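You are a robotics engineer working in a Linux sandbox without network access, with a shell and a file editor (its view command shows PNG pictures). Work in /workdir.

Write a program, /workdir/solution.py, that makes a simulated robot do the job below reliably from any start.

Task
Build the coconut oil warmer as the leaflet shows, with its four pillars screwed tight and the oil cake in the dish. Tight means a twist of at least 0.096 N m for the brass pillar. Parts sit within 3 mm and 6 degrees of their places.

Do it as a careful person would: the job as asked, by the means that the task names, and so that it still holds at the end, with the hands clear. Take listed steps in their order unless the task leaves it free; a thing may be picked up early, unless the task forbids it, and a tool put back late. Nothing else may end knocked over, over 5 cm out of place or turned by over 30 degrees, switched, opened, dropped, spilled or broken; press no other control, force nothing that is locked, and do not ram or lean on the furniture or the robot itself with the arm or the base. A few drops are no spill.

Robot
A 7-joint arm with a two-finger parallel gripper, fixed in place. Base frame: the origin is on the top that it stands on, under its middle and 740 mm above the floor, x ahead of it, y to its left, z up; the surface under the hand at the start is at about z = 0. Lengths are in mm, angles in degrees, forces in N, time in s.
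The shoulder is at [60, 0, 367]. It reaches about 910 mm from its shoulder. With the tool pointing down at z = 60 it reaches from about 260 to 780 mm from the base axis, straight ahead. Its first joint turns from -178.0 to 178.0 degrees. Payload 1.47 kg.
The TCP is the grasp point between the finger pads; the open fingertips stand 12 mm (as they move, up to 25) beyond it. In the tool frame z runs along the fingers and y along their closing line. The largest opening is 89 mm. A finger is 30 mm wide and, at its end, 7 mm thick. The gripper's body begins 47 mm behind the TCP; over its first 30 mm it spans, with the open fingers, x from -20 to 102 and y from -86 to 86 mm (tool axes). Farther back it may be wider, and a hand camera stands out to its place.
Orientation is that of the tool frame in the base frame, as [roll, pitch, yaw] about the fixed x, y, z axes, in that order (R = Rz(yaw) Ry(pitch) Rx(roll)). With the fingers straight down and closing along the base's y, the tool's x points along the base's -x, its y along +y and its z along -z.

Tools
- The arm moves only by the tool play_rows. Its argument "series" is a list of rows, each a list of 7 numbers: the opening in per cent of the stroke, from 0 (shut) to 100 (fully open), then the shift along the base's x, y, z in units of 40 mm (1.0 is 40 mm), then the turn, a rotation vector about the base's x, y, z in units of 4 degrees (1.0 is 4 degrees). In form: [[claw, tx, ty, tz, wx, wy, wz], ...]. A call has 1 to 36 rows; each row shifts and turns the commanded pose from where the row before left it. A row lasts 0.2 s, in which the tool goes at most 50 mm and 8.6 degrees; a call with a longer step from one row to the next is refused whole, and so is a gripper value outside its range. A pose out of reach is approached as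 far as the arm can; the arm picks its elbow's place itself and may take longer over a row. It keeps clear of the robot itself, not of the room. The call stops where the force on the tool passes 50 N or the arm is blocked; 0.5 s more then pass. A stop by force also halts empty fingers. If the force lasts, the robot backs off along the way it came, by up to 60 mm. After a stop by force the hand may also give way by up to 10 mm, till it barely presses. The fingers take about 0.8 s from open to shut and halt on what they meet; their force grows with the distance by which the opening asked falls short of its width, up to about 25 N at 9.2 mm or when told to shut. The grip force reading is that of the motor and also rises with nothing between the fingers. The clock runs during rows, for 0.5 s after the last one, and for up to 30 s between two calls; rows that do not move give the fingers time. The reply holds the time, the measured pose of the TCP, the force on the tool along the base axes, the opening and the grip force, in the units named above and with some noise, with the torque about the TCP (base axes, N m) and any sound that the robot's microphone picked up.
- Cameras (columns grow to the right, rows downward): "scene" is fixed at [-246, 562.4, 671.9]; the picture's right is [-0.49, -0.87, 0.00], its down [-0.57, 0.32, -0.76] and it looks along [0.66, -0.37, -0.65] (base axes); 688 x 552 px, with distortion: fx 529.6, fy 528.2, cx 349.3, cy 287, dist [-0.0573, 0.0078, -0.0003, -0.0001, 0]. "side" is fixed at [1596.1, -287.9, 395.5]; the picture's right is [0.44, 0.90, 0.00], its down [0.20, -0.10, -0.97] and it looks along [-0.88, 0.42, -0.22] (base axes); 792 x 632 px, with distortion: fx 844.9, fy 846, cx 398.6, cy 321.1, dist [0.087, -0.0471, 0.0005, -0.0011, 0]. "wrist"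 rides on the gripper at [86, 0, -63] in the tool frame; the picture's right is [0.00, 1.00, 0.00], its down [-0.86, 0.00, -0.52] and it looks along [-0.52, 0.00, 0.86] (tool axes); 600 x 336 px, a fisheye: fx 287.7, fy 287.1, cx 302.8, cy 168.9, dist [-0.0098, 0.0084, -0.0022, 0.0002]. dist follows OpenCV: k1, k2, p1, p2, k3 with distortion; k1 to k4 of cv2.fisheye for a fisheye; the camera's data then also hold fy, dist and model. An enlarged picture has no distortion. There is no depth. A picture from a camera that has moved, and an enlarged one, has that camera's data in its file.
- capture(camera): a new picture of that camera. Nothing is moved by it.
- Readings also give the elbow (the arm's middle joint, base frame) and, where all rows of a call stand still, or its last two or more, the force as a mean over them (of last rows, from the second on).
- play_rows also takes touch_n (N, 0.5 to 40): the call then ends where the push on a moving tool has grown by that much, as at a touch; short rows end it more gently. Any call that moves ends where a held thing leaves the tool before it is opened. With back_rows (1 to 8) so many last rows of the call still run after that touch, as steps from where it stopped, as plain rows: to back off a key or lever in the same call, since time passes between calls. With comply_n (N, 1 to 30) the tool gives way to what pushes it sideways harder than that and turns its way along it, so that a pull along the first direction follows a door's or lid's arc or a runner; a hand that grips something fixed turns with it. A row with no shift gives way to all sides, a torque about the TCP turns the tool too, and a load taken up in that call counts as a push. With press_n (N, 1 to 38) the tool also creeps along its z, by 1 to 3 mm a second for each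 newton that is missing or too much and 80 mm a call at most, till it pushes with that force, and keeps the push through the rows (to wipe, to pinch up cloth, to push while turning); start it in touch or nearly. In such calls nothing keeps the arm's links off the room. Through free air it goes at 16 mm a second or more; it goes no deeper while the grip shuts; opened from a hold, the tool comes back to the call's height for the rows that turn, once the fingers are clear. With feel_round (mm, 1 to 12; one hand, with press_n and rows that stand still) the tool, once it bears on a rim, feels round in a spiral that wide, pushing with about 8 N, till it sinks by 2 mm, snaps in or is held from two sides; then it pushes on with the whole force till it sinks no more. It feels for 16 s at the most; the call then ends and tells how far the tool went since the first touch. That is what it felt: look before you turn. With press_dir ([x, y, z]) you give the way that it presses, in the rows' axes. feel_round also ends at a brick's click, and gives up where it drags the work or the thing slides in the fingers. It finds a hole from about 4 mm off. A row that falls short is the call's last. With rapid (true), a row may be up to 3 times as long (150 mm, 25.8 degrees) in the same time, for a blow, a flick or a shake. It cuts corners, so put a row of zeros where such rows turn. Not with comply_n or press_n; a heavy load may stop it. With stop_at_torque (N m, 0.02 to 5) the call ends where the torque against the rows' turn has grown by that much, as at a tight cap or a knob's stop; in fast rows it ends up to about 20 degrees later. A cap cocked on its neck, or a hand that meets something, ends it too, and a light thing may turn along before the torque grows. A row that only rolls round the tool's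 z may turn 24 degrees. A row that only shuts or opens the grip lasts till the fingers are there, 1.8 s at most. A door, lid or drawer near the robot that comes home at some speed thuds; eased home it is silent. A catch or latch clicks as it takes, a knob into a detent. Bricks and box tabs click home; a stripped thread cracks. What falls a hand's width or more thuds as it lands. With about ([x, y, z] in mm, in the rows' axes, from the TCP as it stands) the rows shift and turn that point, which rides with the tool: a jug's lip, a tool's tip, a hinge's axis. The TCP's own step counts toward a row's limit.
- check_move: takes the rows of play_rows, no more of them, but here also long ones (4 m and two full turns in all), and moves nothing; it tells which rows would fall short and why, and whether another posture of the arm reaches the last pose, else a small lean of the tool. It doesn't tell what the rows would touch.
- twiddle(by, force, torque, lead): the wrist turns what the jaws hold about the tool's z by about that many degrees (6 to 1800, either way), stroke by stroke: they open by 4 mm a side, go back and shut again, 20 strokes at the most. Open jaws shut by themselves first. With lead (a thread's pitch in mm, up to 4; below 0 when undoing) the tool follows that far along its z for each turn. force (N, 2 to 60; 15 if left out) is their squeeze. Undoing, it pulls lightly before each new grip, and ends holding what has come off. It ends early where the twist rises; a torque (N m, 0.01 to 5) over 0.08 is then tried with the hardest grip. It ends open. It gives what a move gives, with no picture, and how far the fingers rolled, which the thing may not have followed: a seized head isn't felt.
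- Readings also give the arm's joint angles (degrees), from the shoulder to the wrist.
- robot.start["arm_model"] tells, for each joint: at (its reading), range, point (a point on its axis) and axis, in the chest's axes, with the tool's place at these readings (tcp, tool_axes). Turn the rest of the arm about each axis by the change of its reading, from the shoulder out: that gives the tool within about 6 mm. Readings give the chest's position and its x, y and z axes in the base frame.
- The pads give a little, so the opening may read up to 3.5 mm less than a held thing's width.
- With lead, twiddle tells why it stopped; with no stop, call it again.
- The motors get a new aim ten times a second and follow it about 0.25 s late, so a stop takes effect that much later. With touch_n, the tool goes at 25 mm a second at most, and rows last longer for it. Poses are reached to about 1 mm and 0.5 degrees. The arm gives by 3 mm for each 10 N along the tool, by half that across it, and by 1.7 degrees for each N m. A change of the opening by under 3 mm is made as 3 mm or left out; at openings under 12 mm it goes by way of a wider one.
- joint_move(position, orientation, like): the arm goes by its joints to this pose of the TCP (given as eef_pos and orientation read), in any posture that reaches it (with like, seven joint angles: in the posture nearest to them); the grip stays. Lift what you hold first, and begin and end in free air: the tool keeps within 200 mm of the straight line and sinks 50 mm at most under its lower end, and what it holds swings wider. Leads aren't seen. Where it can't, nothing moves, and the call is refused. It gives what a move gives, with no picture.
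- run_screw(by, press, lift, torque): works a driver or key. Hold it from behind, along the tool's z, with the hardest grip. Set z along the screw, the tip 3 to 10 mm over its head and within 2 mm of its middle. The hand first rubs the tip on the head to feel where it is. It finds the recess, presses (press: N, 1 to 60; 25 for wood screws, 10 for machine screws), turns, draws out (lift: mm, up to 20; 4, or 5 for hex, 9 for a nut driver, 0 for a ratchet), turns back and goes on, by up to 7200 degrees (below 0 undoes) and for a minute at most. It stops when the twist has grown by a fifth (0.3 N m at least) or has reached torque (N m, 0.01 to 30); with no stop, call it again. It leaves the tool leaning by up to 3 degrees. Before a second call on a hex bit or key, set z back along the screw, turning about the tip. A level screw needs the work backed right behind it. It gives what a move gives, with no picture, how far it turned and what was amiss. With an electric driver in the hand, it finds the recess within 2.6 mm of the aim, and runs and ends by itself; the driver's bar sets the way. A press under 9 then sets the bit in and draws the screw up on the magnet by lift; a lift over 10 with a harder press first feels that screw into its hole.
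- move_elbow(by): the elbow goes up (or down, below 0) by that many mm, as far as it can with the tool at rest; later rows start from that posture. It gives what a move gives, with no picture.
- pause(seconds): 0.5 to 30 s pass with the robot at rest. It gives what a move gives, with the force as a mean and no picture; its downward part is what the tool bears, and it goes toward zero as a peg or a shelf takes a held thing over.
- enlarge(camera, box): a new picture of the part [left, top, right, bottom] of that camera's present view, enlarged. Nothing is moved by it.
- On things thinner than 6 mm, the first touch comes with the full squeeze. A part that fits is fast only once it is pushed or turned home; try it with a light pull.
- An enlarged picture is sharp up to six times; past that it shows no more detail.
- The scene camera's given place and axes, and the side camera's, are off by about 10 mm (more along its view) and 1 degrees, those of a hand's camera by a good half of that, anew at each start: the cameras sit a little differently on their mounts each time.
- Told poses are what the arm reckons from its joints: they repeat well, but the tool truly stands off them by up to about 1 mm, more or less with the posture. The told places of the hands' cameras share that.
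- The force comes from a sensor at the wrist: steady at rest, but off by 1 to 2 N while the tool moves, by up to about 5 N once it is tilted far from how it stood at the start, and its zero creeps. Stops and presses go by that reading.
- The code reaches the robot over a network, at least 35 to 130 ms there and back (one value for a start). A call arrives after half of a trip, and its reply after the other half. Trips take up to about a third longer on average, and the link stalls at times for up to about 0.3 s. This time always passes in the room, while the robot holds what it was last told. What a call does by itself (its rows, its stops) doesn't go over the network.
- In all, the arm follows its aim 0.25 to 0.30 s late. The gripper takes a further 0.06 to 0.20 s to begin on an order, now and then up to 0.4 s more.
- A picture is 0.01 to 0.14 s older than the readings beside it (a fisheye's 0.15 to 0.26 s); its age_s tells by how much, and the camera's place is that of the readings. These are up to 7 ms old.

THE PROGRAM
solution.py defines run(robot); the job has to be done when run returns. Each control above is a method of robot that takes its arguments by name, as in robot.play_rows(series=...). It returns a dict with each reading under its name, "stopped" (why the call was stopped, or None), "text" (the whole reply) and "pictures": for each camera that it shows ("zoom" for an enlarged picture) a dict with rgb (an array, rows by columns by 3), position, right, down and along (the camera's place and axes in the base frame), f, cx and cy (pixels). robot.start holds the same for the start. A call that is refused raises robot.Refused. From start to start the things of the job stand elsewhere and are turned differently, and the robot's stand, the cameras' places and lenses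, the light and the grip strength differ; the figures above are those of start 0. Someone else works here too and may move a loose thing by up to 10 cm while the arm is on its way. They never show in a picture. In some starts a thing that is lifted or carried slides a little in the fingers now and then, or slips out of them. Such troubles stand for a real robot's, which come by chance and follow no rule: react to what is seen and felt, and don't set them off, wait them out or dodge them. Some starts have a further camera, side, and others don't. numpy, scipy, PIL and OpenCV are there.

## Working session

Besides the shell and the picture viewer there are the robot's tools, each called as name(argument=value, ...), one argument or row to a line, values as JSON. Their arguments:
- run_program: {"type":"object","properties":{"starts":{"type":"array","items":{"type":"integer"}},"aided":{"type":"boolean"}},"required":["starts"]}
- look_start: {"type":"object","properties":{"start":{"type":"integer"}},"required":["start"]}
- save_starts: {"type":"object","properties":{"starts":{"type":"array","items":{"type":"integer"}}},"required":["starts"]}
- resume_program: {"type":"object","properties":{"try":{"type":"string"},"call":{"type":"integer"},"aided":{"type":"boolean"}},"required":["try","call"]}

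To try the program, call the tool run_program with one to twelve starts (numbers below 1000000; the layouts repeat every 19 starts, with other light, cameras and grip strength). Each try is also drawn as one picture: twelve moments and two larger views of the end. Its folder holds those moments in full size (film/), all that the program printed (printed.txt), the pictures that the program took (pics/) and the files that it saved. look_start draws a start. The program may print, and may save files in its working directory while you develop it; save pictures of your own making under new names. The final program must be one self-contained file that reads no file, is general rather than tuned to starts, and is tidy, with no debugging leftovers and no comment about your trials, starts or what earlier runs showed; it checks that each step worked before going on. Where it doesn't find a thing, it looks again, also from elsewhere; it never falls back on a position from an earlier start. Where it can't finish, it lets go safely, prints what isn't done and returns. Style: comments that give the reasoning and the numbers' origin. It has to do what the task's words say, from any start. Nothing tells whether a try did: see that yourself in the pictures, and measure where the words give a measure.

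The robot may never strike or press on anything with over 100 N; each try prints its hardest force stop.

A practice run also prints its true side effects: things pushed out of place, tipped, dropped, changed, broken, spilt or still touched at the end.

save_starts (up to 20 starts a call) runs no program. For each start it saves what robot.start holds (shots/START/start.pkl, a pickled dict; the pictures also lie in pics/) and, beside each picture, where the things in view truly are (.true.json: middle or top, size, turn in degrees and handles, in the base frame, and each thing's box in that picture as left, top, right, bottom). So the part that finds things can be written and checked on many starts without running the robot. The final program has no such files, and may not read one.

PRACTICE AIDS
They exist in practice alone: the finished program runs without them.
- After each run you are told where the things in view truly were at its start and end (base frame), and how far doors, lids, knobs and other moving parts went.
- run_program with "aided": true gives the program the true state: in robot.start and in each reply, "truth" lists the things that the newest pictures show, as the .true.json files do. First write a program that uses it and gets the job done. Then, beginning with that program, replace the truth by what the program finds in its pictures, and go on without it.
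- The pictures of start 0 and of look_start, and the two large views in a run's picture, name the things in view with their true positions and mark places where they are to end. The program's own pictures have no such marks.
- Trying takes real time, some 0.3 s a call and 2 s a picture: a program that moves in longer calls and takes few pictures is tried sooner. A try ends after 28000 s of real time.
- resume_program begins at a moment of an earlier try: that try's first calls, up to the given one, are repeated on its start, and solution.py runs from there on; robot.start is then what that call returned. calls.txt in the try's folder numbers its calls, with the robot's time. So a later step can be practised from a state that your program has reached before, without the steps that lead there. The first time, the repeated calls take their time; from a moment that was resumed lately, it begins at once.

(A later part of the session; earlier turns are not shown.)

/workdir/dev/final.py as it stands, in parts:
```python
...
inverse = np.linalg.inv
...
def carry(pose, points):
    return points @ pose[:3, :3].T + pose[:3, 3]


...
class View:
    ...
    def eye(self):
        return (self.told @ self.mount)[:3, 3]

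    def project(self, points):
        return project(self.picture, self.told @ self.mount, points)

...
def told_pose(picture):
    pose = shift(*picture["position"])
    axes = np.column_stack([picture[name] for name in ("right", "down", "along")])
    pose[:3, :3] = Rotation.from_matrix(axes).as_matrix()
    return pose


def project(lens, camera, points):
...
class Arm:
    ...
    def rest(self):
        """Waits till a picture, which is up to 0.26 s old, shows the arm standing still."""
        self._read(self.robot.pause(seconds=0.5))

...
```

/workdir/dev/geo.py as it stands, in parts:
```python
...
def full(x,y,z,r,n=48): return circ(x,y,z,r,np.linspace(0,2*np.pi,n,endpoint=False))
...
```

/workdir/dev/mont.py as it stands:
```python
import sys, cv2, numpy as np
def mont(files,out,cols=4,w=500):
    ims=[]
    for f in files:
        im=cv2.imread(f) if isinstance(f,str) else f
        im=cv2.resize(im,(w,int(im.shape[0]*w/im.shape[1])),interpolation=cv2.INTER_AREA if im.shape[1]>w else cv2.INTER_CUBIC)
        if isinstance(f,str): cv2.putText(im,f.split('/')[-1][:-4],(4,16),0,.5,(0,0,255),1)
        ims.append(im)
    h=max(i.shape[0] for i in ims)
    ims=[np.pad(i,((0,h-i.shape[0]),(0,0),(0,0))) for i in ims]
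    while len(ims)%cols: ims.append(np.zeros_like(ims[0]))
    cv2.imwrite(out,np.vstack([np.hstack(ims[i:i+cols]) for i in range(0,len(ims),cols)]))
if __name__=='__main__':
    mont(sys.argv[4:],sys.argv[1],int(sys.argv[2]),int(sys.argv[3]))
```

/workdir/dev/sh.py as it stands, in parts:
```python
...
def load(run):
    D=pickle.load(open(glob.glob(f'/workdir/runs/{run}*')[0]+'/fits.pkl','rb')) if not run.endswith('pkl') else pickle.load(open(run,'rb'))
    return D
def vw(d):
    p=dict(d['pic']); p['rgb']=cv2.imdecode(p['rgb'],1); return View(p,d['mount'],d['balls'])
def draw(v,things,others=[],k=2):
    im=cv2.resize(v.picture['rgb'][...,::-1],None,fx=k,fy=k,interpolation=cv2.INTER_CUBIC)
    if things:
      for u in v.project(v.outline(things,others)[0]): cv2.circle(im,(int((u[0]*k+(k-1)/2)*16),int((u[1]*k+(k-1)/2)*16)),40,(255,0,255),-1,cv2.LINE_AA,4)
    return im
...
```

```bash
cd /workdir/runs; sed -n '/advance chimney DONE/,$p' 016_start5/log.txt | cut -c1-230 | head -48; grep -n "" 016_start5/calls.txt | sed -n '425,450p' | cut -c1-200
```

```text
 794.4 #355 advance chimney DONE off [0.5  0.52 0.  ] (3s)
 794.4 #356 choose_grasp plate [798.  19.  32.   6.  25.  -0.] open 57.6 theta 25 (0s)
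 801.1    #361 fit plate 0.91 d [-0.57 -0.46  0.  ] rot [0. 0. 0.] at [806.5 292.   12. ]
 815.5    #372 fit plate HELD 0.97 d [-1.06 -0.02 -1.03] rot [ 0.62  0.09 -1.22] at [805.7 290.8  41.6]
 815.5 #372 pick plate [797.  19.  62.   6.  25.  -0.] w43.0 g24.4 e-6 (24s)
 815.5 #373 choose_seating plate [539.  34. 118. -38.  25.  -0.] fall 0  (0s)
 823.3    #379 fit plate HELD 0.94 d [ 0.01 -0.01  0.05] rot [-0.07  0.04 -0.  ] at [516.2 339.1 177.2]
 823.3    #380 fit slate 0.86 d [ 0.   -0.38  0.  ] rot [ 0.    0.   -0.01] at [514.5 310.4   0. ]
 830.9    #387 play_rows {'touch_n': 4} eef_pos: [508.5, 301.5, 128.5] | wrist_force: [0.0, 0.0, -3.0] | width: 42.7 | stopped in row 6: TOUCH
 832.5    #388 play_rows {'press_n': 8, 'feel_round': 3, 'press_dir': [0, 0, -1]} eef_pos: [507.1, 302.8, 119.1] | wrist_force: [5.3, -3.9, -3.4] | width: 42.7 | the tool went since the first touch: [-1.2, 0.8, 0.4]
 850.6 #388 lower plate True off [-1.41  1.21  0.92] lean 0.9 F [5.3, -3.9, -3.4] (61s)
 857.7    #394 fit slate 0.78 d [-0.    0.21  0.  ] rot [ 0.    0.   -0.14] at [514.5 310.6   0. ]
 857.7    #395 fit plate 0.86 d [ 0.03 -0.31  0.  ] rot [ 0.    0.   -0.21] at [514.8 339.3  98. ]
 857.7 #395 advance plate DONE off [-0.96  0.69  0.  ] (4s)
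 857.7 #396 choose_grasp dish [143.  -5.  45.  -5. -20.  -0.] open 74 theta 20 (1s)
 866.4    #402 fit dish 0.96 d [-0.54  0.01  0.  ] rot [0. 0. 0.] at [203.6 -14.    0. ]
 880.1    #413 fit dish HELD 0.87 d [-0.13  0.16 -0.72] rot [ 0.14 -0.1   0.  ] at [203.7 -14.1  30.7]
 880.1 #413 pick dish [142.  -5.  75.  -5. -20.   0.] w57.0 g24.4 e-12 (30s)
 880.1 #414 choose_seating dish [565.  37. 141.   1. -20.  -0.] fall 0  (1s)
 886.3    #418 fit dish HELD 0.85 d [-0.05  0.08  0.1 ] rot [-0.04  0.07  0.  ] at [514.9 339.  175.9]
 886.3    #419 fit slate 0.84 d [-0.25 -0.21  0.  ] rot [0.   0.   0.17] at [514.3 310.4   0. ]
 886.3    #420 fit plate 0.90 d [-0.16 -0.17  0.  ] rot [ 0.   0.  -0.1] at [514.3 338.9  98. ]
 892.4    #425 play_rows {'touch_n': 4} eef_pos: [513.4, 338.4, 142.0] | wrist_force: [0.0, 0.1, 0.2] | width: 57.0 | stopped in row 11: TOUCH
 895.3 #425 lower dish True off [0.71 0.22 1.26] lean 0.4 F [0.0, 0.1, 0.2] (14s)
 901.0    #430 fit slate 0.75 d [-0.43  0.1   0.  ] rot [0.   0.   0.02] at [513.9 310.5   0. ]
 901.0    #431 fit dish 1.00 d [-0.48 -0.39  0.  ] rot [0. 0. 0.] at [514.1 338.8  96. ]
 901.0 #431 advance dish DONE off [ 0.23 -0.16  0.  ] (4s)
 901.0 #432 choose_grasp cake [432.  56.  34.   4.  -0.  -0.] open 56 theta 0 (0s)
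 907.3    #437 fit cake 0.92 d [0.15 0.28 0.  ] rot [0. 0. 0.] at [302.3 358.4   0. ]
 918.3    #445 fit cake HELD 0.89 d [-1.59  0.61  0.55] rot [-0.69  0.66 -0.  ] at [302.1 357.   29.3]
 918.3 #445 pick cake [433.  56.  63.   4.   0.   0.] w38.5 g2.1 e-4 (22s)
 918.3 #446 choose_seating cake [568.  37. 163.   1.  -0.   1.] fall 17  (4s)
 924.4 #449 advance TROUBLE the cake has slipped out
 928.8 #451 recover [569.  37. 324.   1.  -0.   1.] w38.5 g2.1 e5 (7s)
 932.2    #456 fit cake 0.81 d [-5.53  3.46 -3.02] rot [-3.79 13.38 -0.  ] at [507.8 337.1 109. ]
 932.2    #456 fit cake 0.63 d [0.93 1.2  2.69] rot [5.55 3.38 0.  ] at [515.8 337.9 139.1]
 932.2    #456 fit cake 0.80 d [-2.38 -1.87 -0.89] rot [-11.58   3.99   0.  ] at [508.4 337.3 108.6]
 932.2    #456 fit cake 0.78 d [1.16 1.71 1.27] rot [12.13  4.26  0.  ] at [509.6 340.8 125.7]
 932.2    #456 fit cake 0.66 d [12.12 -5.65 10.91] rot [-5.01  1.3   0.  ] at [502.9 340.6 134.9]
 932.2    #456 fit cake 0.64 d [ 19.36  -1.97 -10.01] rot [ -4.51 -24.64  -0.  ] at [510.3 341.7 112.6]
 932.2    #457 fit cake 0.86 d [ 0.93 -1.97  6.85] rot [-21.94 -10.14   0.  ] at [675.1 626.7  19.1]
 932.2 #457 spot_fallen cake FOUND [683.08 624.32  20.53] lean 80 (7s)
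 932.2 #457 choose_grasp TROUBLE the hand has no way to the cake
 937.0 #458 recover [538.  37. 400.  -0.  31.  -0.] w88.9 g0.1 e-3 (2s)
 937.0 #458 choose_grasp TROUBLE the hand has no way to the cake
 938.8 #459 recover [538.  37. 400.  -0.  31.  -0.] w88.9 g0.1 e-3 (1s)
 938.8 #459 choose_grasp TROUBLE the hand has no way to the cake
 940.5 #460 recover [538.  37. 400.  -0.  31.  -0.] w88.9 g0.1 e-3 (1s)
425:425 895.3 s play_rows
426:426 896.3 s play_rows
427:427 898.0 s play_rows
428:428 900.0 s play_rows
429:429 901.0 s pause
430:430 901.1 s enlarge
431:431 901.7 s enlarge
432:432 902.0 s check_move
433:433 902.0 s check_move
434:434 904.7 s play_rows
435:435 906.3 s play_rows
436:436 907.3 s pause
437:437 907.4 s enlarge
438:438 908.2 s play_rows
439:439 912.3 s play_rows
440:440 913.1 s play_rows
441:441 914.3 s play_rows
442:442 915.3 s pause
443:443 917.1 s play_rows
444:444 918.3 s pause
445:445 918.3 s enlarge
446:446 920.0 s check_move
447:447 920.1 s check_move
448:448 923.3 s play_rows
449:449 924.4 s pause
450:450 925.9 s pause
```

```bash
cd /workdir/runs; for s in 3 6 18; do echo == $s; grep -E "cake|recover" 016_start$s/log.txt | tail -n +3| cut -c1-170 | head -22; done
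```

```text
== 3
  56.0 #46 prepare {'slate': (421, 105, -173), 'plate': (209, 136, 8), 'rack': (585, 292, -161), 'cup': (441, 367, 0), 'chimney': (294, 322, 0), 'dish': (688, 120, 0), 'l
 926.6 #444 choose_grasp cake [789.  13.  36.  -3.  25.  -0.] open 56 theta 25 (1s)
 934.2    #449 fit cake 1.00 d [ 0.39 -0.45  0.  ] rot [0. 0. 0.] at [830.4 177.5   0. ]
 946.3 #457 pick TROUBLE the cake has slipped out
 949.6 #459 recover [789.  13.  90.  -3.  25.   0.] w38.8 g1.7 e31 (5s)
 949.6 #460 choose_seating cake [401.  15. 166.   2.  25.   0.] fall 18  (4s)
 958.3 #464 advance TROUBLE the cake has slipped out
 962.8 #466 recover [367.  15. 319.   2.  25.   0.] w38.8 g1.7 e-52 (7s)
 966.2    #471 fit cake 0.93 d [-1.45 -1.5   0.  ] rot [0. 0. 0.] at [313.6  -6.5   0. ]
 966.2 #472 choose_grasp cake [254.  -1.  34.  81.  -0.  -0.] open 56 theta 0 (1s)
 971.8    #476 fit cake 0.98 d [-0.26  0.08  0.  ] rot [0. 0. 0.] at [313.3  -6.4   0. ]
 982.9 #484 pick TROUBLE the fingers closed to 38.4 mm on the cake
 993.6    #493 fit cake 0.92 d [-4.4 -0.1  0. ] rot [0. 0. 0.] at [308.9  -6.5   0. ]
 993.6 #493 recover [415.  -2. 400.   0.  14.   0.] w88.7 g0.0 e-41 (18s)
 993.6 #494 choose_grasp cake [249.  -2.  34.  82.  -0.  -0.] open 56 theta 0 (1s)
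1000.3    #498 fit cake 1.00 d [-0.2  -0.06  0.  ] rot [0. 0. 0.] at [308.7  -6.6   0. ]
1010.7 #505 pick TROUBLE the fingers closed to 38.4 mm on the cake
1021.5    #514 fit cake 0.12 d [12.85 -4.85  0.  ] rot [0. 0. 0.] at [321.5 -11.4   0. ]
1021.5 #514 recover [414.  -2. 400.   0.  13.   0.] w88.7 g0.1 e-26 (18s)
1024.9    #519 fit cake 0.83 d [-0.73 -1.35  0.  ] rot [0. 0. 0.] at [334.3 -11.3   0. ]
1024.9 #520 choose_grasp cake [275.  -2.  34.  82.  -0.  -0.] open 56 theta 0 (1s)
1030.9    #524 fit cake 0.93 d [0.05 0.03 0.  ] rot [0. 0. 0.] at [334.3 -11.3   0. ]
== 6
  54.9 #45 prepare {'slate': (517, -163, 128), 'plate': (678, 60, 72), 'rack': (357, 101, -28), 'cup': (503, 164, 0), 'chimney': (883, -71, 0), 'dish': (182, 31, 0), 'lid
 944.9 #468 choose_grasp cake [174. -95.  35.  -5. -15.  -0.] open 56 theta 15 (1s)
 954.1    #474 fit cake 0.82 d [2.1 1.3 0. ] rot [0. 0. 0.] at [  46.  -173.7    0. ]
 962.2 #479 pick TROUBLE the fingers closed to 38.3 mm on the cake
 972.3    #486 fit cake 0.25 d [13.03  0.47  0.  ] rot [0. 0. 0.] at [  59.  -173.3    0. ]
 972.3 #486 recover [392. -95. 400.  -0.  11.   0.] w88.7 g0.1 e-48 (14s)
 974.6    #491 fit cake 0.92 d [-0.43  2.02  0.  ] rot [0. 0. 0.] at [  64.6 -178.     0. ]
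 974.6 #492 choose_grasp cake [177. -89.  35.  -1. -15.   0.] open 56 theta 15 (1s)
 979.6    #496 fit cake 0.73 d [0.67 0.75 0.  ] rot [0. 0. 0.] at [  65.2 -177.2    0. ]
 993.2    #507 fit cake HELD 0.80 d [-0.56 -0.06  0.32] rot [-0.39 -0.49 -0.  ] at [  64.6 -176.3   29.4]
 993.2    #507 fit cake HELD 0.82 d [-0.54 -0.12  0.25] rot [-0.12 -0.57 -0.  ] at [  64.7 -176.3   29.5]
 993.2 #507 pick cake [176. -88.  65.  -2. -15.  -0.] w39.1 g2.2 e6 (23s)
 993.2 #508 choose_seating cake [506. -21. 165.  -1. -14.   0.] fall 18  (4s)
1002.9    #513 fit cake HELD 0.92 d [-0.52  0.04  0.47] rot [-0.05 -0.7   0.  ] at [ 529.8 -184.7  209.2]
1014.2 #523 lower cake True off [-0.04 -0.44 17.78] lean 0.1 F [-0.6, -1.0, -0.9] (15s)
1020.1    #529 fit cake 0.53 d [ 5.79 -2.1   0.  ] rot [0. 0. 0.] at [ 537.6 -187.6  112. ]
1024.9    #534 fit cake 0.79 d [ 2.65  4.16 -2.04] rot [7.19 8.1  0.  ] at [ 536.3 -182.9  110. ]
1024.9    #534 fit cake 0.63 d [-6.66  1.85  9.56] rot [ 10.15 -14.22  -0.  ] at [ 537.  -187.3  131.2]
1024.9    #534 fit cake 0.63 d [-3.37 -0.54 12.01] rot [-1.65 -2.81  0.  ] at [ 530.6 -186.   131.7]
1024.9    #534 fit cake 0.67 d [ -8.85  -0.11 -10.41] rot [0.54 6.93 0.  ] at [ 531.8 -185.6  147. ]
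1024.9    #535 fit cake 0.70 d [18.61 20.84 -0.34] rot [2.22 3.65 0.  ] at [483.3 263.7  58.8]
1024.9    #535 fit cake 0.70 d [ 20.33 -19.75  -1.8 ] rot [ 7.1  -3.69  0.  ] at [500.5 266.3  57. ]
== 18
  54.1 #45 prepare {'slate': (464, 281, 179), 'plate': (215, 238, -1), 'rack': (690, 283, -163), 'cup': (456, 149, 0), 'chimney': (441, 484, 0), 'dish': (722, 500, 0), 'l
 906.0 #443 choose_grasp cake [619.   0.  34. -20.  -0.  -0.] open 56 theta 0 (1s)
 914.4    #449 fit cake 0.97 d [0.   1.27 0.  ] rot [0. 0. 0.] at [678.8   4.3   0. ]
 922.5 #454 pick TROUBLE the fingers closed to 38.4 mm on the cake
 932.5    #461 fit cake 1.00 d [-0.26 -0.69  0.  ] rot [0. 0. 0.] at [678.5   3.6   0. ]
 932.5 #461 recover [558.   0. 400.   0.  31.   0.] w88.8 g0.1 e-10 (14s)
 932.5 #462 choose_grasp cake [619.   0.  34. -20.  -0.  -0.] open 56 theta 0 (1s)
 938.4    #467 fit cake 0.93 d [-0.4  0.1  0. ] rot [0. 0. 0.] at [678.1   3.7   0. ]
 948.7 #475 pick TROUBLE the fingers closed to 38.4 mm on the cake
 958.6    #482 fit cake 1.00 d [-2.13 -3.7   0.  ] rot [0. 0. 0.] at [676.   0.   0.]
 958.6 #482 recover [558.   0. 400.   0.  31.  -0.] w88.8 g0.0 e-12 (13s)
 958.6 #483 choose_grasp cake [616.   0.  34. -30.  -0.  -0.] open 56 theta 0 (1s)
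 965.0    #488 fit cake 0.92 d [0.29 0.03 0.  ] rot [0. 0. 0.] at [676.3   0.    0. ]
 975.2 #496 pick TROUBLE the fingers closed to 38.7 mm on the cake
 985.4    #503 fit cake 0.27 d [-12.69 -12.19   0.  ] rot [0. 0. 0.] at [663.6 -12.2   0. ]
 985.4 #503 recover [558.  -0. 400.  -0.  31.   0.] w88.8 g0.0 e-11 (12s)
 987.5    #508 fit cake 1.00 d [-2.05 -0.14  0.  ] rot [0. 0. 0.] at [657.9 -10.1   0. ]
 987.5 #509 choose_grasp cake [597.  -1.  35.   1. -15.  -0.] open 56 theta 15 (2s)
 994.2    #514 fit cake 0.95 d [-0.84 -0.1   0.  ] rot [0. 0. 0.] at [657.1 -10.2   0. ]
1002.2 #519 pick TROUBLE the fingers closed to 38.7 mm on the cake
1012.2    #526 fit cake 0.29 d [12.47  9.49  0.  ] rot [0. 0. 0.] at [669.6  -0.7   0. ]
1012.2 #526 recover [558.  -1. 400.   0.  31.  -0.] w88.5 g0.1 e-12 (12s)
```

```bash
cd /workdir/dev; python3 sh.py 016_start6 4 450 513 529 534 535; cp ../v/a.png ../v/b.png;  python3 sh.py 016_start5 4 450 431 445 456 457; python3 -c "
import cv2,numpy as np
a=cv2.imread('/workdir/v/a.png');b=cv2.imread('/workdir/v/b.png');cv2.imwrite('/workdir/v/a.png',np.vstack([b,a]))"; ls ../runs/016_start6 ../runs/016_start6/film
```

```text
../runs/016_start6:
calls.txt
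film
film.png
fits.pkl
log.txt
pics
printed.txt
solution.py

../runs/016_start6/film:
00_0s.png
01_29s.png
02_54s.png
03_82s.png
04_104s.png
05_220s.png
06_259s.png
07_407s.png
08_580s.png
09_758s.png
10_886s.png
11_1074s.png
```

View /workdir/v/a.png

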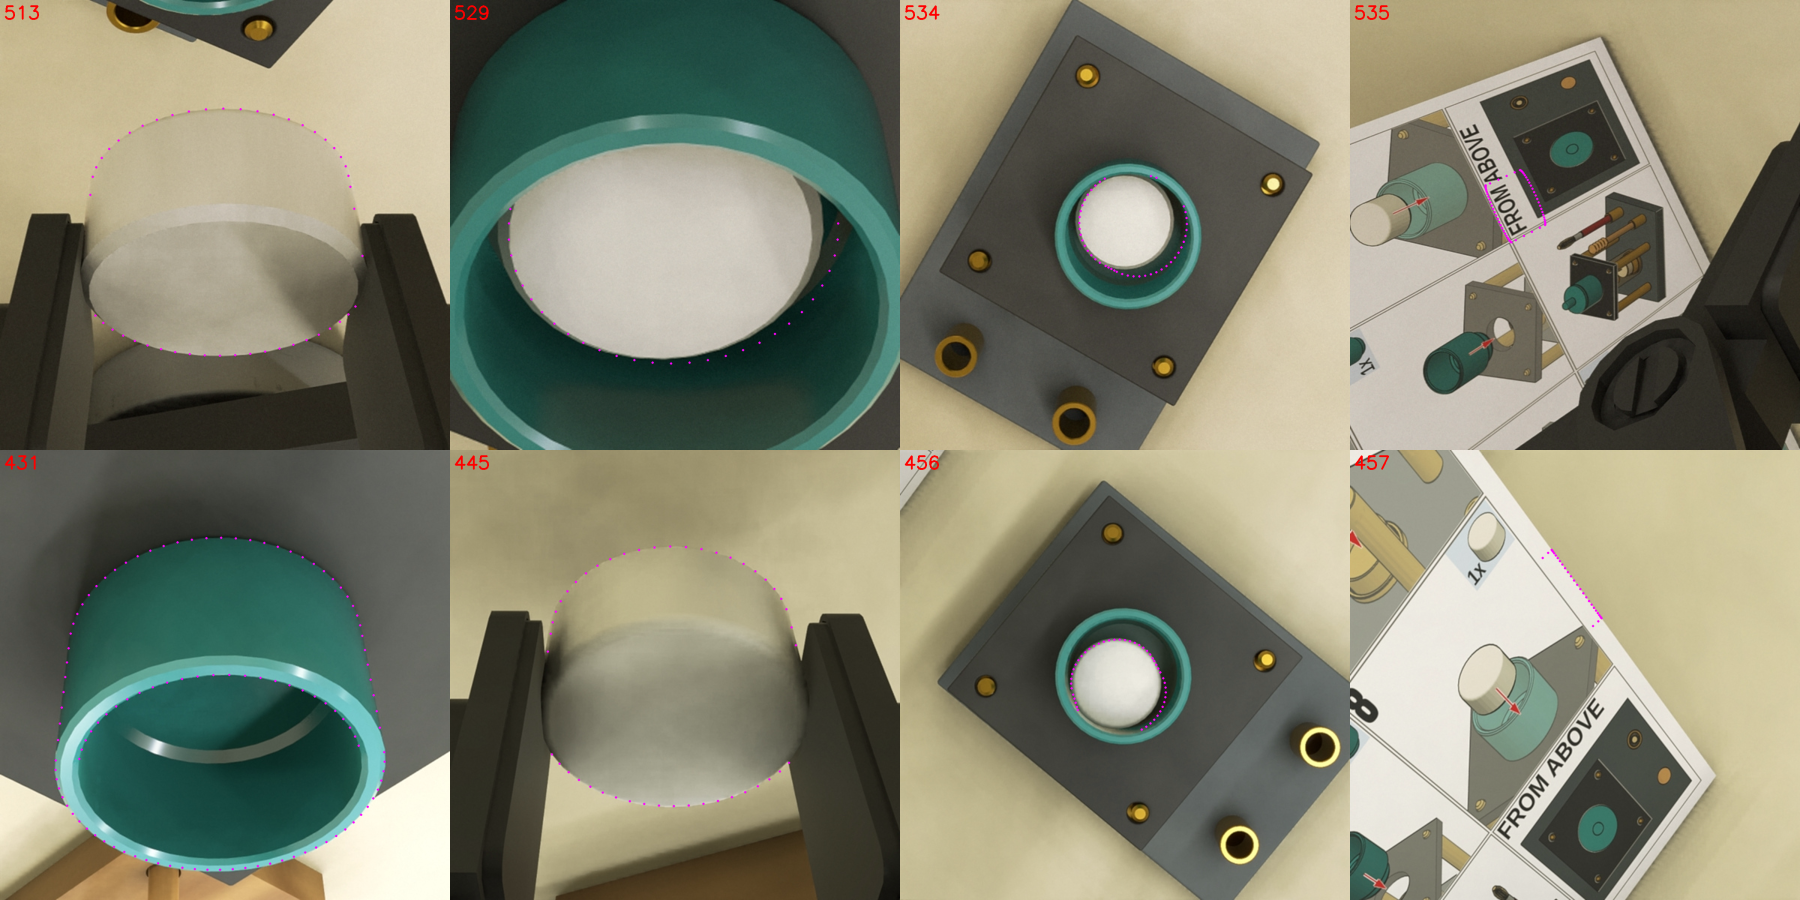

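```bash
cd /workdir/dev; python3 -c "
import cv2
a=cv2.imread('/workdir/runs/016_start6/film.png');print(a.shape);h=a.shape[0];cv2.imwrite('/workdir/v/a.png',a[int(h*.58):])"; python3 -c "
import json,glob
for f in glob.glob('/workdir/shots/6/pics/*wrist*.true.json')+glob.glob('/workdir/shots/6/pics/*scene*.true.json'): d=json.load(open(f)); print(d.keys(), {k:v for k,v in d.items() if k!='things'})"
```

```text
(1000, 1280, 3)
dict_keys(['time_s', 'things']) {'time_s': 0.0}
dict_keys(['time_s', 'things']) {'time_s': 0.0}
```

View /workdir/v/a.png

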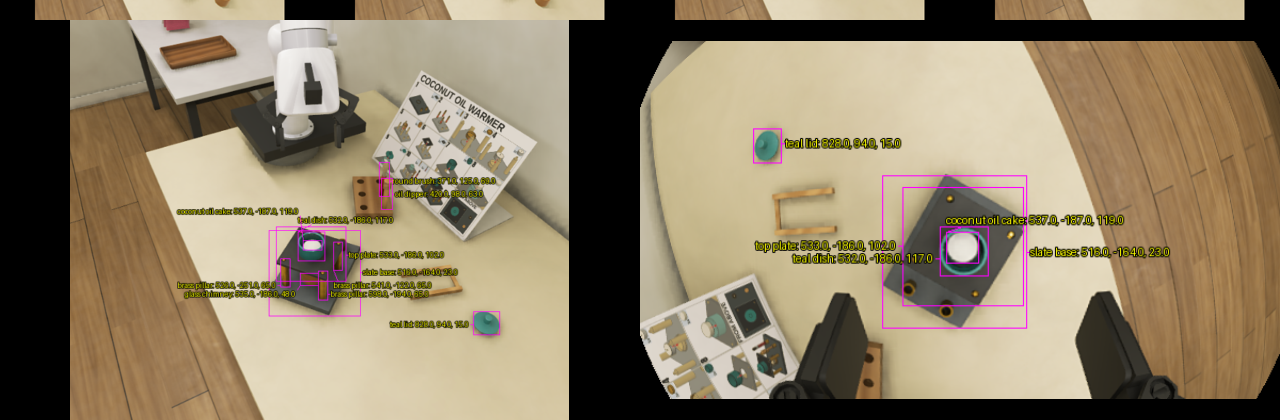

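```bash
cd /workdir/dev; cat > g7.py <<'EOF'
from sh import *
ims=[]
for r in ('016_start6','016_start3','016_start5','016_start18'):
    D=load(r); rest=[p for d in D for f in d['fits'] for k,p in f['others'] if k=='rest'][-1]
    # first look at plate from the hover, and the held look
    ds=[d for d in D if any(f['kind']=='plate' for f in d['fits']) and not np.allclose(d['mount'],np.eye(4))]
    held=[d for d in ds if d['fits'][-1]['held']][0]
    for d in (ds[0],held):
        v=vw(d); im=draw(v,[]); ims.append(im)
mont(ims,'/workdir/v/a.png',4,400)
EOF
python3 g7.py; ls ../runs/016_start6/pics | tail -5; ls ../runs/016_start6/pics | wc -l
```

```text
572_wrist.png
573_zoom.json
573_zoom.png
574_zoom.json
574_zoom.png
224
```

View /workdir/v/a.png

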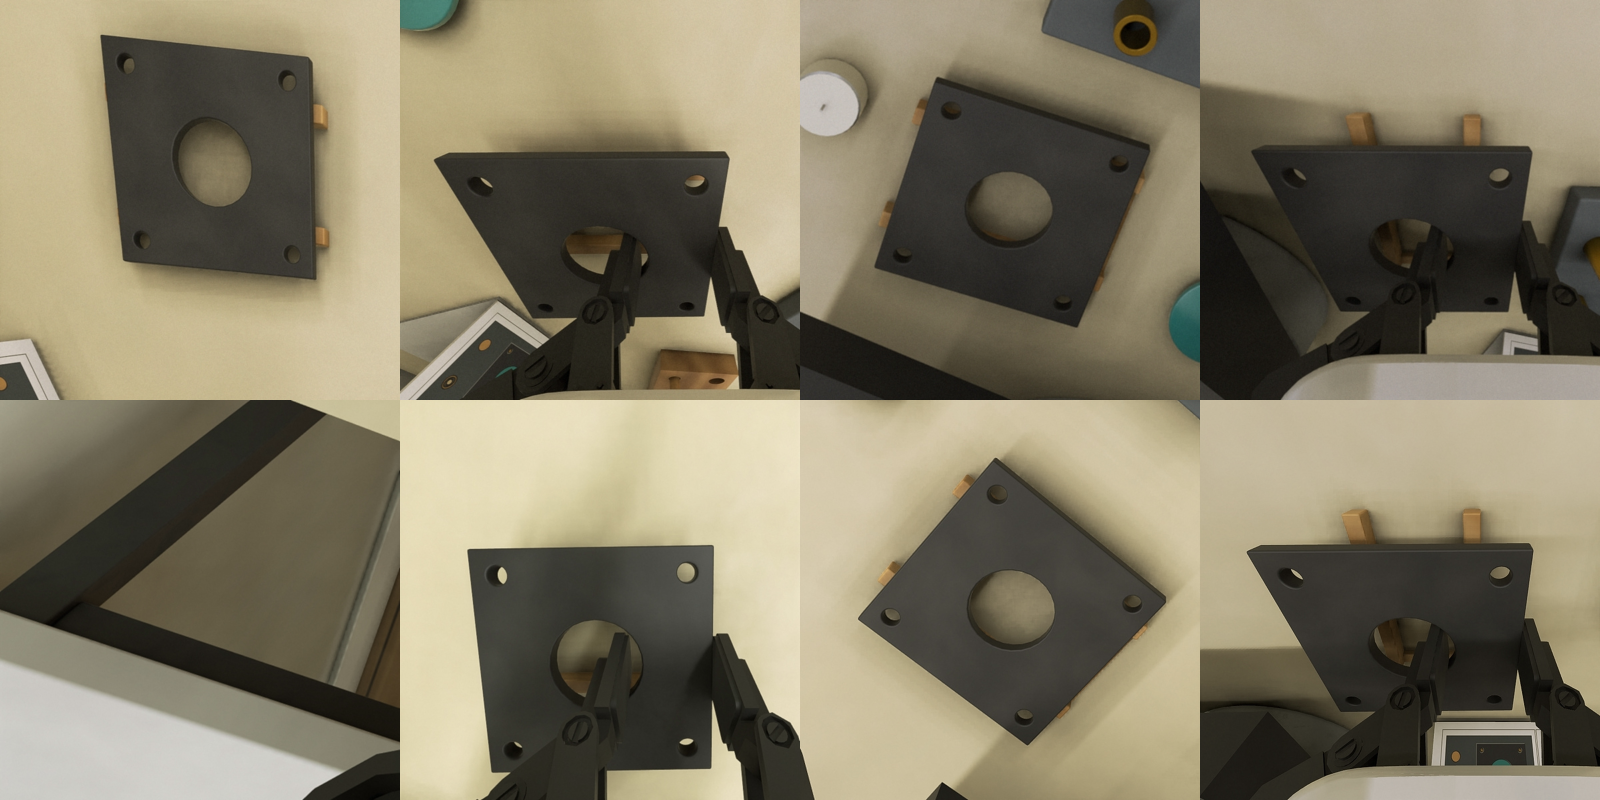

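```bash
cd /workdir/dev; cat > g7.py <<'EOF'
from sh import *
import json
ims=[]
for r in ('016_start6','016_start3','016_start18'):
    D=load(r); rest=[p for d in D for f in d['fits'] for k,p in f['others'] if k=='rest'][-1]; mount=D[-1]['mount']
    best=[]
    for f in sorted(glob.glob(f'/workdir/runs/{r}/pics/*.json')):
        n=int(f.split('/')[-1][:3])
        if n<440 or not ('wrist' in f or 'zoom' in f): continue
        j=json.load(open(f)); cam=told_pose(j)@mount; u=project(j,cam,rest[:3,3][None])[0]; im=cv2.imread(f[:-4]+'png')
        if 0<u[0]<im.shape[1] and 0<u[1]<im.shape[0]: best.append((j['f']/np.linalg.norm(cam[:3,3]-rest[:3,3]),f,j,cam))
    best.sort(key=lambda b:-b[0])
    for sc,f,j,cam in best[:2]:
        g=np.dstack([*np.meshgrid(np.arange(-80,80,.4),np.arange(80,-80,-.4)),np.full((400,400),12.)]); m=project(j,cam,carry(rest,g)).astype(np.float32)
        im=cv2.remap(cv2.imread(f[:-4]+'png'),m,None,cv2.INTER_CUBIC); cv2.rectangle(im,(52,52),(347,347),(255,0,255),1); ims.append(im); print(f,sc,carry(inverse(rest),cam[:3,3]))
mont(ims,'/workdir/v/a.png',3,400)
EOF
python3 g7.py
```

```text
/workdir/runs/016_start6/pics/442_zoom.json 2.219695121622537 [-31.91 -92.22 178.62]
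/workdir/runs/016_start6/pics/450_zoom.json 1.9724279742518187 [-32.11 -93.25 127.79]
/workdir/runs/016_start3/pics/465_zoom.json 1.741114859877982 [321.15 -44.09 294.03]
/workdir/runs/016_start3/pics/467_zoom.json 1.4075154247832504 [321.15 -44.09 294.03]
```

View /workdir/v/a.png

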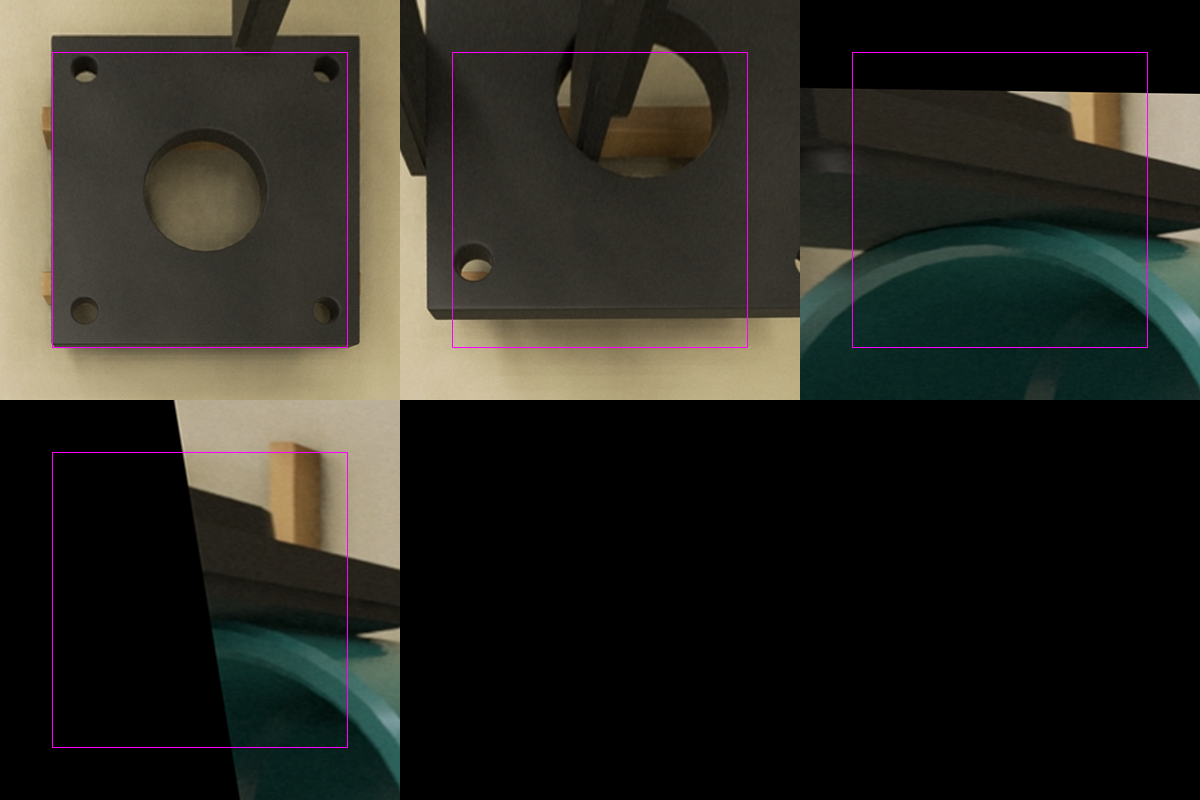

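```bash
cd /workdir/runs; for s in 3 6 18; do echo == $s; sed -n '/advance chimney DONE/,/advance dish DONE/p' 016_start$s/log.txt | grep -E "HELD|lower|play_rows|DONE|pick" | cut -c1-190; done; for s in 3 5 6 18; do grep -c feel_round 016_start$s/log.txt; grep -E "lower (pil|cup|tea|chi)" 016_start$s/log.txt | cut -c14-100; done
```

```text
== 3
 833.4 #368 advance chimney DONE off [ 0.68 -0.62  0.  ] (4s)
 853.4    #382 fit plate HELD 0.90 d [-0.29 -0.37 -0.32] rot [-0.07 -0.06 -0.57] at [209.  135.4  43.1]
 853.4 #382 pick plate [234.  37.  63.  61.  -0.   0.] w41.1 g25.5 e16 (25s)
 861.1    #388 fit plate HELD 0.90 d [-0.05 -0.02  0.02] rot [ 0.06 -0.02 -0.04] at [448.  106.5 177.7]
 870.0    #397 play_rows {'touch_n': 4} eef_pos: [453.1, 69.2, 118.7] | wrist_force: [0.4, -0.5, -2.2] | width: 41.1 | stopped in row 11: TOUCH
 873.0 #397 lower plate True off [-0.29  0.14  0.61] lean 0.1 F [0.4, -0.5, -2.2] (17s)
 879.0 #403 advance plate DONE off [-0.78 -0.29  0.  ] (4s)
 901.6    #421 fit dish HELD 0.96 d [-0.49 -0.2  -0.04] rot [-0.05 -0.38  0.  ] at [687.6 118.8  29.9]
 901.6 #421 pick dish [638.  11.  74.  -1.   0.  -0.] w57.6 g25.7 e51 (28s)
 908.3    #427 fit dish HELD 0.95 d [ 0.19 -0.05 -0.18] rot [ 0.05  0.04 -0.  ] at [448.2 106.5 176.3]
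 917.8    #437 play_rows {'touch_n': 4} eef_pos: [448.1, 106.9, 139.7] | wrist_force: [0.1, -0.1, 0.0] | width: 57.6 | stopped in row 10: TOUCH
 920.6 #437 lower dish True off [0.44 0.06 0.22] lean 0.1 F [0.1, -0.1, 0.0] (19s)
 926.6 #443 advance dish DONE off [ 0.3  -0.44 -0.  ] (4s)
== 6
 860.8 #400 advance chimney DONE off [ 0.8  -0.08  0.  ] (4s)
 879.3    #414 fit plate HELD 0.93 d [ 0.07 -0.49 -0.63] rot [-0.03 -0.15 -0.39] at [678.2  61.4  41.8]
 879.3 #414 pick plate [607.   2.  63. -20.  -0.  -0.] w41.2 g21.8 e-16 (22s)
 886.0    #420 fit plate HELD 0.91 d [-0.01  0.01  0.02] rot [ 0.07 -0.03  0.02] at [ 533.2 -185.   177.9]
 895.0    #429 play_rows {'touch_n': 4} eef_pos: [502.8, -209.8, 119.6] | wrist_force: [-0.8, -0.5, -2.9] | width: 41.2 | stopped in row 11: TOUCH
 897.8 #429 lower plate True off [-0.22 -0.43  0.93] lean 0.2 F [-0.8, -0.5, -2.9] (19s)
 903.9 #435 advance plate DONE off [-0.38 -0.18  0.  ] (4s)
 923.5    #449 fit dish HELD 0.86 d [ 0.34  0.01 -0.76] rot [-0.75 -0.46  0.  ] at [182.   30.6  30.3]
 923.5 #449 pick dish [125.  14.  75.  -4. -25.   0.] w57.7 g22.2 e-1 (24s)
 929.5    #454 fit dish HELD 0.93 d [ 0.6  -0.51 -0.53] rot [0.86 0.77 0.  ] at [ 533.8 -184.8  175.8]
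 936.0    #461 play_rows {'touch_n': 4} eef_pos: [531.6, -186.0, 141.3] | wrist_force: [-0.5, -1.1, -0.1] | width: 57.7 | stopped in row 11: TOUCH
 938.8 #461 lower dish True off [ 0.13 -0.44  1.07] lean 0.1 F [-0.5, -1.1, -0.1] (16s)
 944.9 #467 advance dish DONE off [-1.55 -0.03  0.  ] (4s)
== 18
 804.0 #370 advance chimney DONE off [-0.31 -0.13  0.  ] (3s)
 822.4    #384 fit plate HELD 0.95 d [ 0.41 -0.08 -0.49] rot [ 0.07 -0.16  0.04] at [214.2 237.3  42.4]
 822.4 #384 pick plate [305.  51.  63.  38.  -0.  -0.] w41.1 g22.9 e2 (22s)
 827.6    #389 fit plate HELD 0.93 d [-0.07  0.04  0.  ] rot [ 0.02  0.01 -0.01] at [492.  279.2 177.4]
 835.9    #398 play_rows {'touch_n': 4} eef_pos: [491.9, 242.1, 119.1] | wrist_force: [0.0, 0.2, -1.2] | width: 40.8 | stopped in row 11: TOUCH
 839.0 #398 lower plate True off [0.33 0.05 0.82] lean 0.1 F [0.0, 0.2, -1.2] (19s)
 844.7 #404 advance plate DONE off [0.24 0.1  0.  ] (4s)
 865.6    #421 fit dish HELD 0.96 d [-0.05  0.    0.33] rot [ 0.13 -0.12  0.  ] at [722.  500.1  29.6]
 865.6 #421 pick dish [825.  37.  75.   3.  35.  -0.] w57.9 g23.3 e-0 (27s)
 872.4    #427 fit dish HELD 0.99 d [-1.04  1.65  0.45] rot [-2.81 -0.83 -0.  ] at [493.  278.2 174.8]
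 879.4    #434 play_rows {'touch_n': 4} eef_pos: [489.0, 277.6, 147.8] | wrist_force: [0.8, -0.6, 0.2] | width: 57.9 | stopped in row 7: TOUCH
 881.4    #435 play_rows {'press_n': 8, 'feel_round': 3, 'press_dir': [0, 0, -1]} eef_pos: [488.0, 279.0, 140.2] | wrist_force: [-2.5, -3.0, 8.7] | width: 57.9 | the tool went since the firs
 899.0 #435 lower dish True off [ 0.79  0.69 -1.57] lean 1.9 F [-2.5, -3.0, 8.7] (73s)
 906.0 #442 advance dish DONE off [0.48 0.83 0.  ] (4s)
0
wer pillar True off [-0.22 -0.12  0.34] lean 0.1 F [0.6, 0.3, -2.8] (14s)
ower pillar True off [-0.43  0.47  0.33] lean 0.1 F [0.8, 0.1, -2.7] (13s)
ower pillar True off [-0.14  0.72  0.06] lean 0.2 F [-0.8, -0.5, 0.0] (15s)
ower pillar True off [-0.42  0.02  0.22] lean 0.1 F [0.9, 0.0, -2.6] (15s)
ower cup True off [0.24 0.69 0.19] lean 0.1 F [0.5, -0.3, -0.3] (16s)
ower tealight True off [-0.38 -0.5   3.38] lean 0.2 F [0.3, -0.3, -0.6] (13s)
ower chimney True off [ 0.7  -0.09 -0.03] lean 0.1 F [-0.1, -0.1, -0.1] (15s)
1
wer pillar True off [-0.02 -0.54  0.35] lean 0.2 F [-0.7, -0.7, -0.1] (12s)
ower pillar True off [-0.62 -0.05  0.51] lean 0.2 F [0.5, -0.4, -2.5] (12s)
ower pillar True off [ 0.28 -0.41  0.56] lean 0.3 F [0.2, 0.2, -2.2] (11s)
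ower pillar True off [-0.4  -0.02  0.66] lean 0.1 F [0.2, 0.3, -2.3] (12s)
ower cup True off [0.4  0.32 0.43] lean 0.0 F [0.0, 0.1, -0.2] (13s)
ower tealight True off [0.32 0.02 7.02] lean 0.1 F [-0.8, -0.2, 1.8] (10s)
ower chimney True off [0.21 0.35 0.  ] lean 0.1 F [0.2, -0.1, 0.2] (17s)
0
wer pillar True off [-0.1  -0.05  0.33] lean 0.1 F [0.2, -0.3, -2.9] (15s)
ower pillar True off [-0.22 -0.1   0.44] lean 0.2 F [0.0, -0.5, -2.8] (9s)
ower pillar True off [-0.08 -0.34  0.53] lean 0.1 F [-0.9, -0.1, -0.1] (16s)
ower pillar True off [-0.27  0.32  0.27] lean 0.1 F [0.6, -1.2, -3.2] (13s)
ower cup True off [ 1.13 -0.18  0.35] lean 0.1 F [0.3, -1.4, -1.1] (16s)
ower cup True off [0.31 0.46 0.88] lean 0.4 F [-0.3, -0.8, -1.0] (13s)
ower tealight True off [ 0.05 -0.01  5.29] lean 0.2 F [-0.1, -0.5, -1.0] (9s)
ower chimney True off [ 1.33 -0.41  0.95] lean 0.3 F [-1.1, -0.9, -1.0] (16s)
1
wer pillar True off [-0.42 -0.22  0.08] lean 0.3 F [-0.1, -0.7, -0.1] (13s)
ower pillar True off [-0.27  0.11  0.48] lean 0.3 F [-1.6, 0.0, -0.3] (13s)
ower pillar True off [0.09 0.34 0.05] lean 0.1 F [0.6, 0.2, -2.3] (14s)
ower pillar True off [-0.25 -0.04  0.21] lean 0.1 F [0.7, 0.4, -1.8] (15s)
ower cup True off [0.01 0.68 0.21] lean 0.2 F [1.1, -0.2, 0.4] (12s)
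ower tealight True off [-0.39  0.12  3.36] lean 0.1 F [0.8, -0.3, 0.7] (14s)
ower chimney True off [-0.22  0.16 -0.06] lean 0.1 F [0.8, 0.1, 1.1] (18s)
```

```bash
cd /workdir/runs; sed -n '/choose_grasp cup/,/advance cup DONE/p' 016_start6/log.txt | cut -c1-170; for s in 3 5 6 18; do grep -E "fit [a-z]+( HELD)? 0\.[0-6]" 016_start$s/log.txt | grep -v cake | awk '{print $1,$2,$4,$5,$6}' | tr '\n' ';'; echo; done
```

```text
 686.8 #258 choose_grasp cup [472.  20.  29.  -0.  -0.  -0.] open 59.4 theta 0 (1s)
 696.6    #263 fit cup 0.99 d [ 0.07 -0.18  0.  ] rot [0. 0. 0.] at [503.  163.4   0. ]
 711.0    #274 fit cup HELD 0.95 d [ 0.37 -0.23 -0.66] rot [-0.11 -0.24 -0.  ] at [502.8 163.4  30.6]
 711.0 #274 pick cup [471.  20.  59.  -0.   0.   0.] w43.2 g21.9 e16 (28s)
 711.0 #274 choose_seating cup NONE (0s)
 711.0 #275 choose_seating cup [620.  -9.  28.  -1.   0.   0.] fall 0 RELAY (1s)
 716.2    #279 fit cup HELD 0.95 d [0.   0.01 0.01] rot [-0.06 -0.01 -0.  ] at [673.1 -97.   80.1]
 724.6    #287 play_rows {'touch_n': 4} eef_pos: [673.6, -98.6, 28.1] | wrist_force: [0.3, -1.4, -1.1] | width: 43.2 | stopped in row 4: TOUCH
 726.3 #287 lower cup True off [ 1.13 -0.18  0.35] lean 0.1 F [0.3, -1.4, -1.1] (16s)
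 732.1 #292 choose_grasp cup [622.  -9.  29.  -1.  -0.  -0.] open 59.4 theta 0 (0s)
 735.0    #296 fit cup 1.00 d [-0.51  0.08  0.  ] rot [0. 0. 0.] at [673.6 -97.3   0. ]
 746.5    #304 fit cup HELD 0.95 d [ 0.59 -0.23 -0.65] rot [-0.16 -0.2  -0.  ] at [674.7 -97.4  30.4]
 746.5 #304 pick cup [622.  -9.  59.  -1.  -0.  -0.] w43.2 g21.6 e35 (19s)
 746.5 #305 choose_seating cup [508. -21.  48. -20.  -0.  -0.] fall 0  (1s)
 753.1    #310 fit cup HELD 0.85 d [ 0.12  0.01 -0.14] rot [0.03 0.07 0.  ] at [ 533.9 -185.2   99.5]
 753.1    #311 fit slate 0.89 d [-0.14  0.18  0.  ] rot [ 0.    0.   -0.07] at [ 516.2 -162.9    0. ]
 759.3    #316 play_rows {'touch_n': 4} eef_pos: [533.2, -185.1, 48.8] | wrist_force: [-0.3, -0.8, -1.0] | width: 43.2 | stopped in row 7: TOUCH
 761.4 #316 lower cup True off [0.31 0.46 0.88] lean 0.4 F [-0.3, -0.8, -1.0] (13s)
 767.5    #321 fit slate 0.92 d [ 0.07 -0.12  0.  ] rot [ 0.    0.   -0.01] at [ 516.3 -163.     0. ]
 767.5    #322 fit cup 0.94 d [-0.44 -0.05  0.  ] rot [0. 0. 0.] at [ 533.5 -184.6   20. ]
 767.5 #322 advance cup DONE off [-0.12  0.41  0.  ] (3s)
12.1 #8 slate 0.22 d;12.1 #8 slate 0.42 d;49.0 #35 rack 0.43 d;49.0 #36 chimney 0.19 d;49.0 #37 cup 0.21 d;49.0 #38 dish 0.43 d;49.0 #38 lid 0.19 d;49.0 #39 lid 0.36 d;49.0 #40 dish 0.35 d;56.0 #46 tealight 0.35 d;
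11.2 #8 slate 0.21 d;11.2 #8 slate 0.52 d;47.7 #35 plate 0.16 d;47.7 #36 rack 0.49 d;47.7 #37 chimney 0.23 d;47.7 #38 lid 0.38 d;47.7 #39 dish 0.37 d;47.7 #40 tealight 0.34 d;53.1 #46 cup 0.24 d;
12.8 #8 slate 0.60 d;12.8 #8 slate 0.18 d;49.0 #35 rack 0.38 d;49.0 #36 chimney 0.11 d;49.0 #37 lid 0.40 d;49.0 #38 tealight 0.34 d;54.9 #43 cup 0.21 d;54.9 #44 dish 0.46 d;536.8 #210 rack 0.66 d;
13.9 #8 slate 0.22 d;13.9 #8 slate 0.52 d;49.0 #35 chimney 0.24 d;49.0 #36 cup 0.21 d;49.0 #37 dish 0.61 d;49.0 #38 tealight 0.36 d;54.1 #44 rack 0.43 d;54.1 #45 lid 0.49 d;
```

```bash
cd /workdir/runs; for s in 3 5 6 18; do grep -E "fit (rack|pillar|slate)" 016_start$s/log.txt | awk '{printf "%s %s%s ", $2,substr($4,1,1),($5=="HELD"?"H"$6:$5)}'; echo; done; cd ../dev;  python3 sh.py 016_start6 3 600 210 211 35
```

```text
#8 s0.22 #8 s0.42 #35 r0.43 #35 r0.74 #51 r0.86 #52 p0.90 #63 pH0.89 #70 pH0.90 #71 s0.86 #83 s0.84 #84 p0.89 #89 s0.85 #98 s0.84 #99 p0.90 #105 r0.86 #106 p0.84 #117 pH0.77 #117 pH0.77 #123 pH0.90 #124 s0.89 #137 s0.89 #138 p0.95 #143 s0.89 #154 s0.84 #155 p0.95 #161 r0.83 #162 p0.92 #171 pH0.89 #177 pH0.89 #178 s0.92 #191 s0.91 #192 p0.88 #197 s0.90 #206 s0.89 #207 p0.95 #213 r0.86 #214 p0.84 #225 pH0.89 #231 pH0.92 #232 s0.88 #243 s0.87 #244 p0.88 #249 s0.86 #258 s0.86 #259 p0.95 #281 s0.89 #294 s0.88 #319 s0.86 #332 s0.88 #357 s0.83 #367 s0.87 #389 s0.78 #402 s0.76 #428 s0.78 #442 s0.83 #491 s0.71 #512 s0.71 #535 s0.72 #554 s0.71 
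#8 s0.21 #8 s0.52 #36 r0.79 #36 r0.49 #53 r0.84 #54 p0.92 #65 pH0.93 #72 pH0.95 #73 s0.93 #84 s0.91 #85 p0.95 #90 s0.91 #102 s0.91 #103 p0.98 #109 r0.75 #110 p0.88 #119 pH0.97 #125 pH0.90 #126 s0.89 #138 s0.90 #139 p0.96 #144 s0.90 #153 s0.89 #154 p0.96 #159 r0.74 #160 p0.90 #168 pH0.97 #174 pH0.95 #175 s0.85 #185 s0.86 #186 p0.95 #191 s0.86 #200 s0.83 #201 p0.96 #207 r0.74 #208 p0.92 #219 pH0.93 #226 pH0.86 #227 s0.80 #237 s0.84 #238 p0.96 #243 s0.83 #252 s0.82 #253 p0.95 #274 s0.91 #284 s0.88 #307 s0.81 #318 s0.85 #341 s0.83 #354 s0.87 #380 s0.86 #394 s0.78 #419 s0.84 #430 s0.75 
#8 s0.60 #8 s0.18 #35 r0.38 #35 r0.76 #51 r0.81 #52 p0.89 #60 pH0.93 #67 pH0.95 #68 s0.93 #81 s0.92 #82 p0.93 #87 s0.93 #96 s0.88 #97 p0.90 #104 r0.73 #105 p0.92 #116 pH0.92 #124 pH0.90 #125 s0.91 #135 s0.89 #136 p0.95 #142 s0.91 #151 s0.89 #152 p0.94 #157 r0.76 #158 p0.90 #167 pH0.95 #174 pH0.95 #175 s0.89 #188 s0.92 #189 p0.93 #194 s0.92 #203 s0.91 #204 p0.93 #210 r0.66 #211 p0.92 #220 pH0.95 #228 pH0.97 #229 s0.92 #239 s0.92 #240 p0.93 #246 s0.92 #256 s0.92 #257 p0.94 #311 s0.89 #321 s0.92 #347 s0.85 #354 s0.83 #365 s0.86 #389 s0.80 #399 s0.84 #421 s0.78 #434 s0.83 #455 s0.89 #466 s0.76 #514 s0.84 #528 s0.82 
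#8 s0.22 #8 s0.52 #44 r0.43 #44 r0.79 #50 r0.85 #51 p0.91 #60 pH0.93 #66 pH0.93 #67 s0.92 #79 s0.89 #80 p0.96 #85 s0.90 #94 s0.92 #95 p0.96 #101 r0.90 #102 p0.92 #113 pH0.83 #120 pH0.95 #121 s0.93 #134 s0.93 #135 p0.94 #140 s0.93 #150 s0.92 #151 p0.98 #157 r0.90 #158 p0.97 #167 pH0.95 #172 pH0.88 #173 s0.89 #186 s0.91 #187 p0.95 #192 s0.90 #201 s0.91 #202 p0.96 #208 r0.85 #209 p0.97 #220 pH0.93 #226 pH0.94 #227 s0.95 #240 s0.93 #241 p0.98 #246 s0.93 #256 s0.96 #257 p0.98 #282 s0.89 #293 s0.90 #319 s0.90 #333 s0.89 #356 s0.83 #369 s0.92 #390 s0.82 #403 s0.86 #428 s0.74 #441 s0.75 
```

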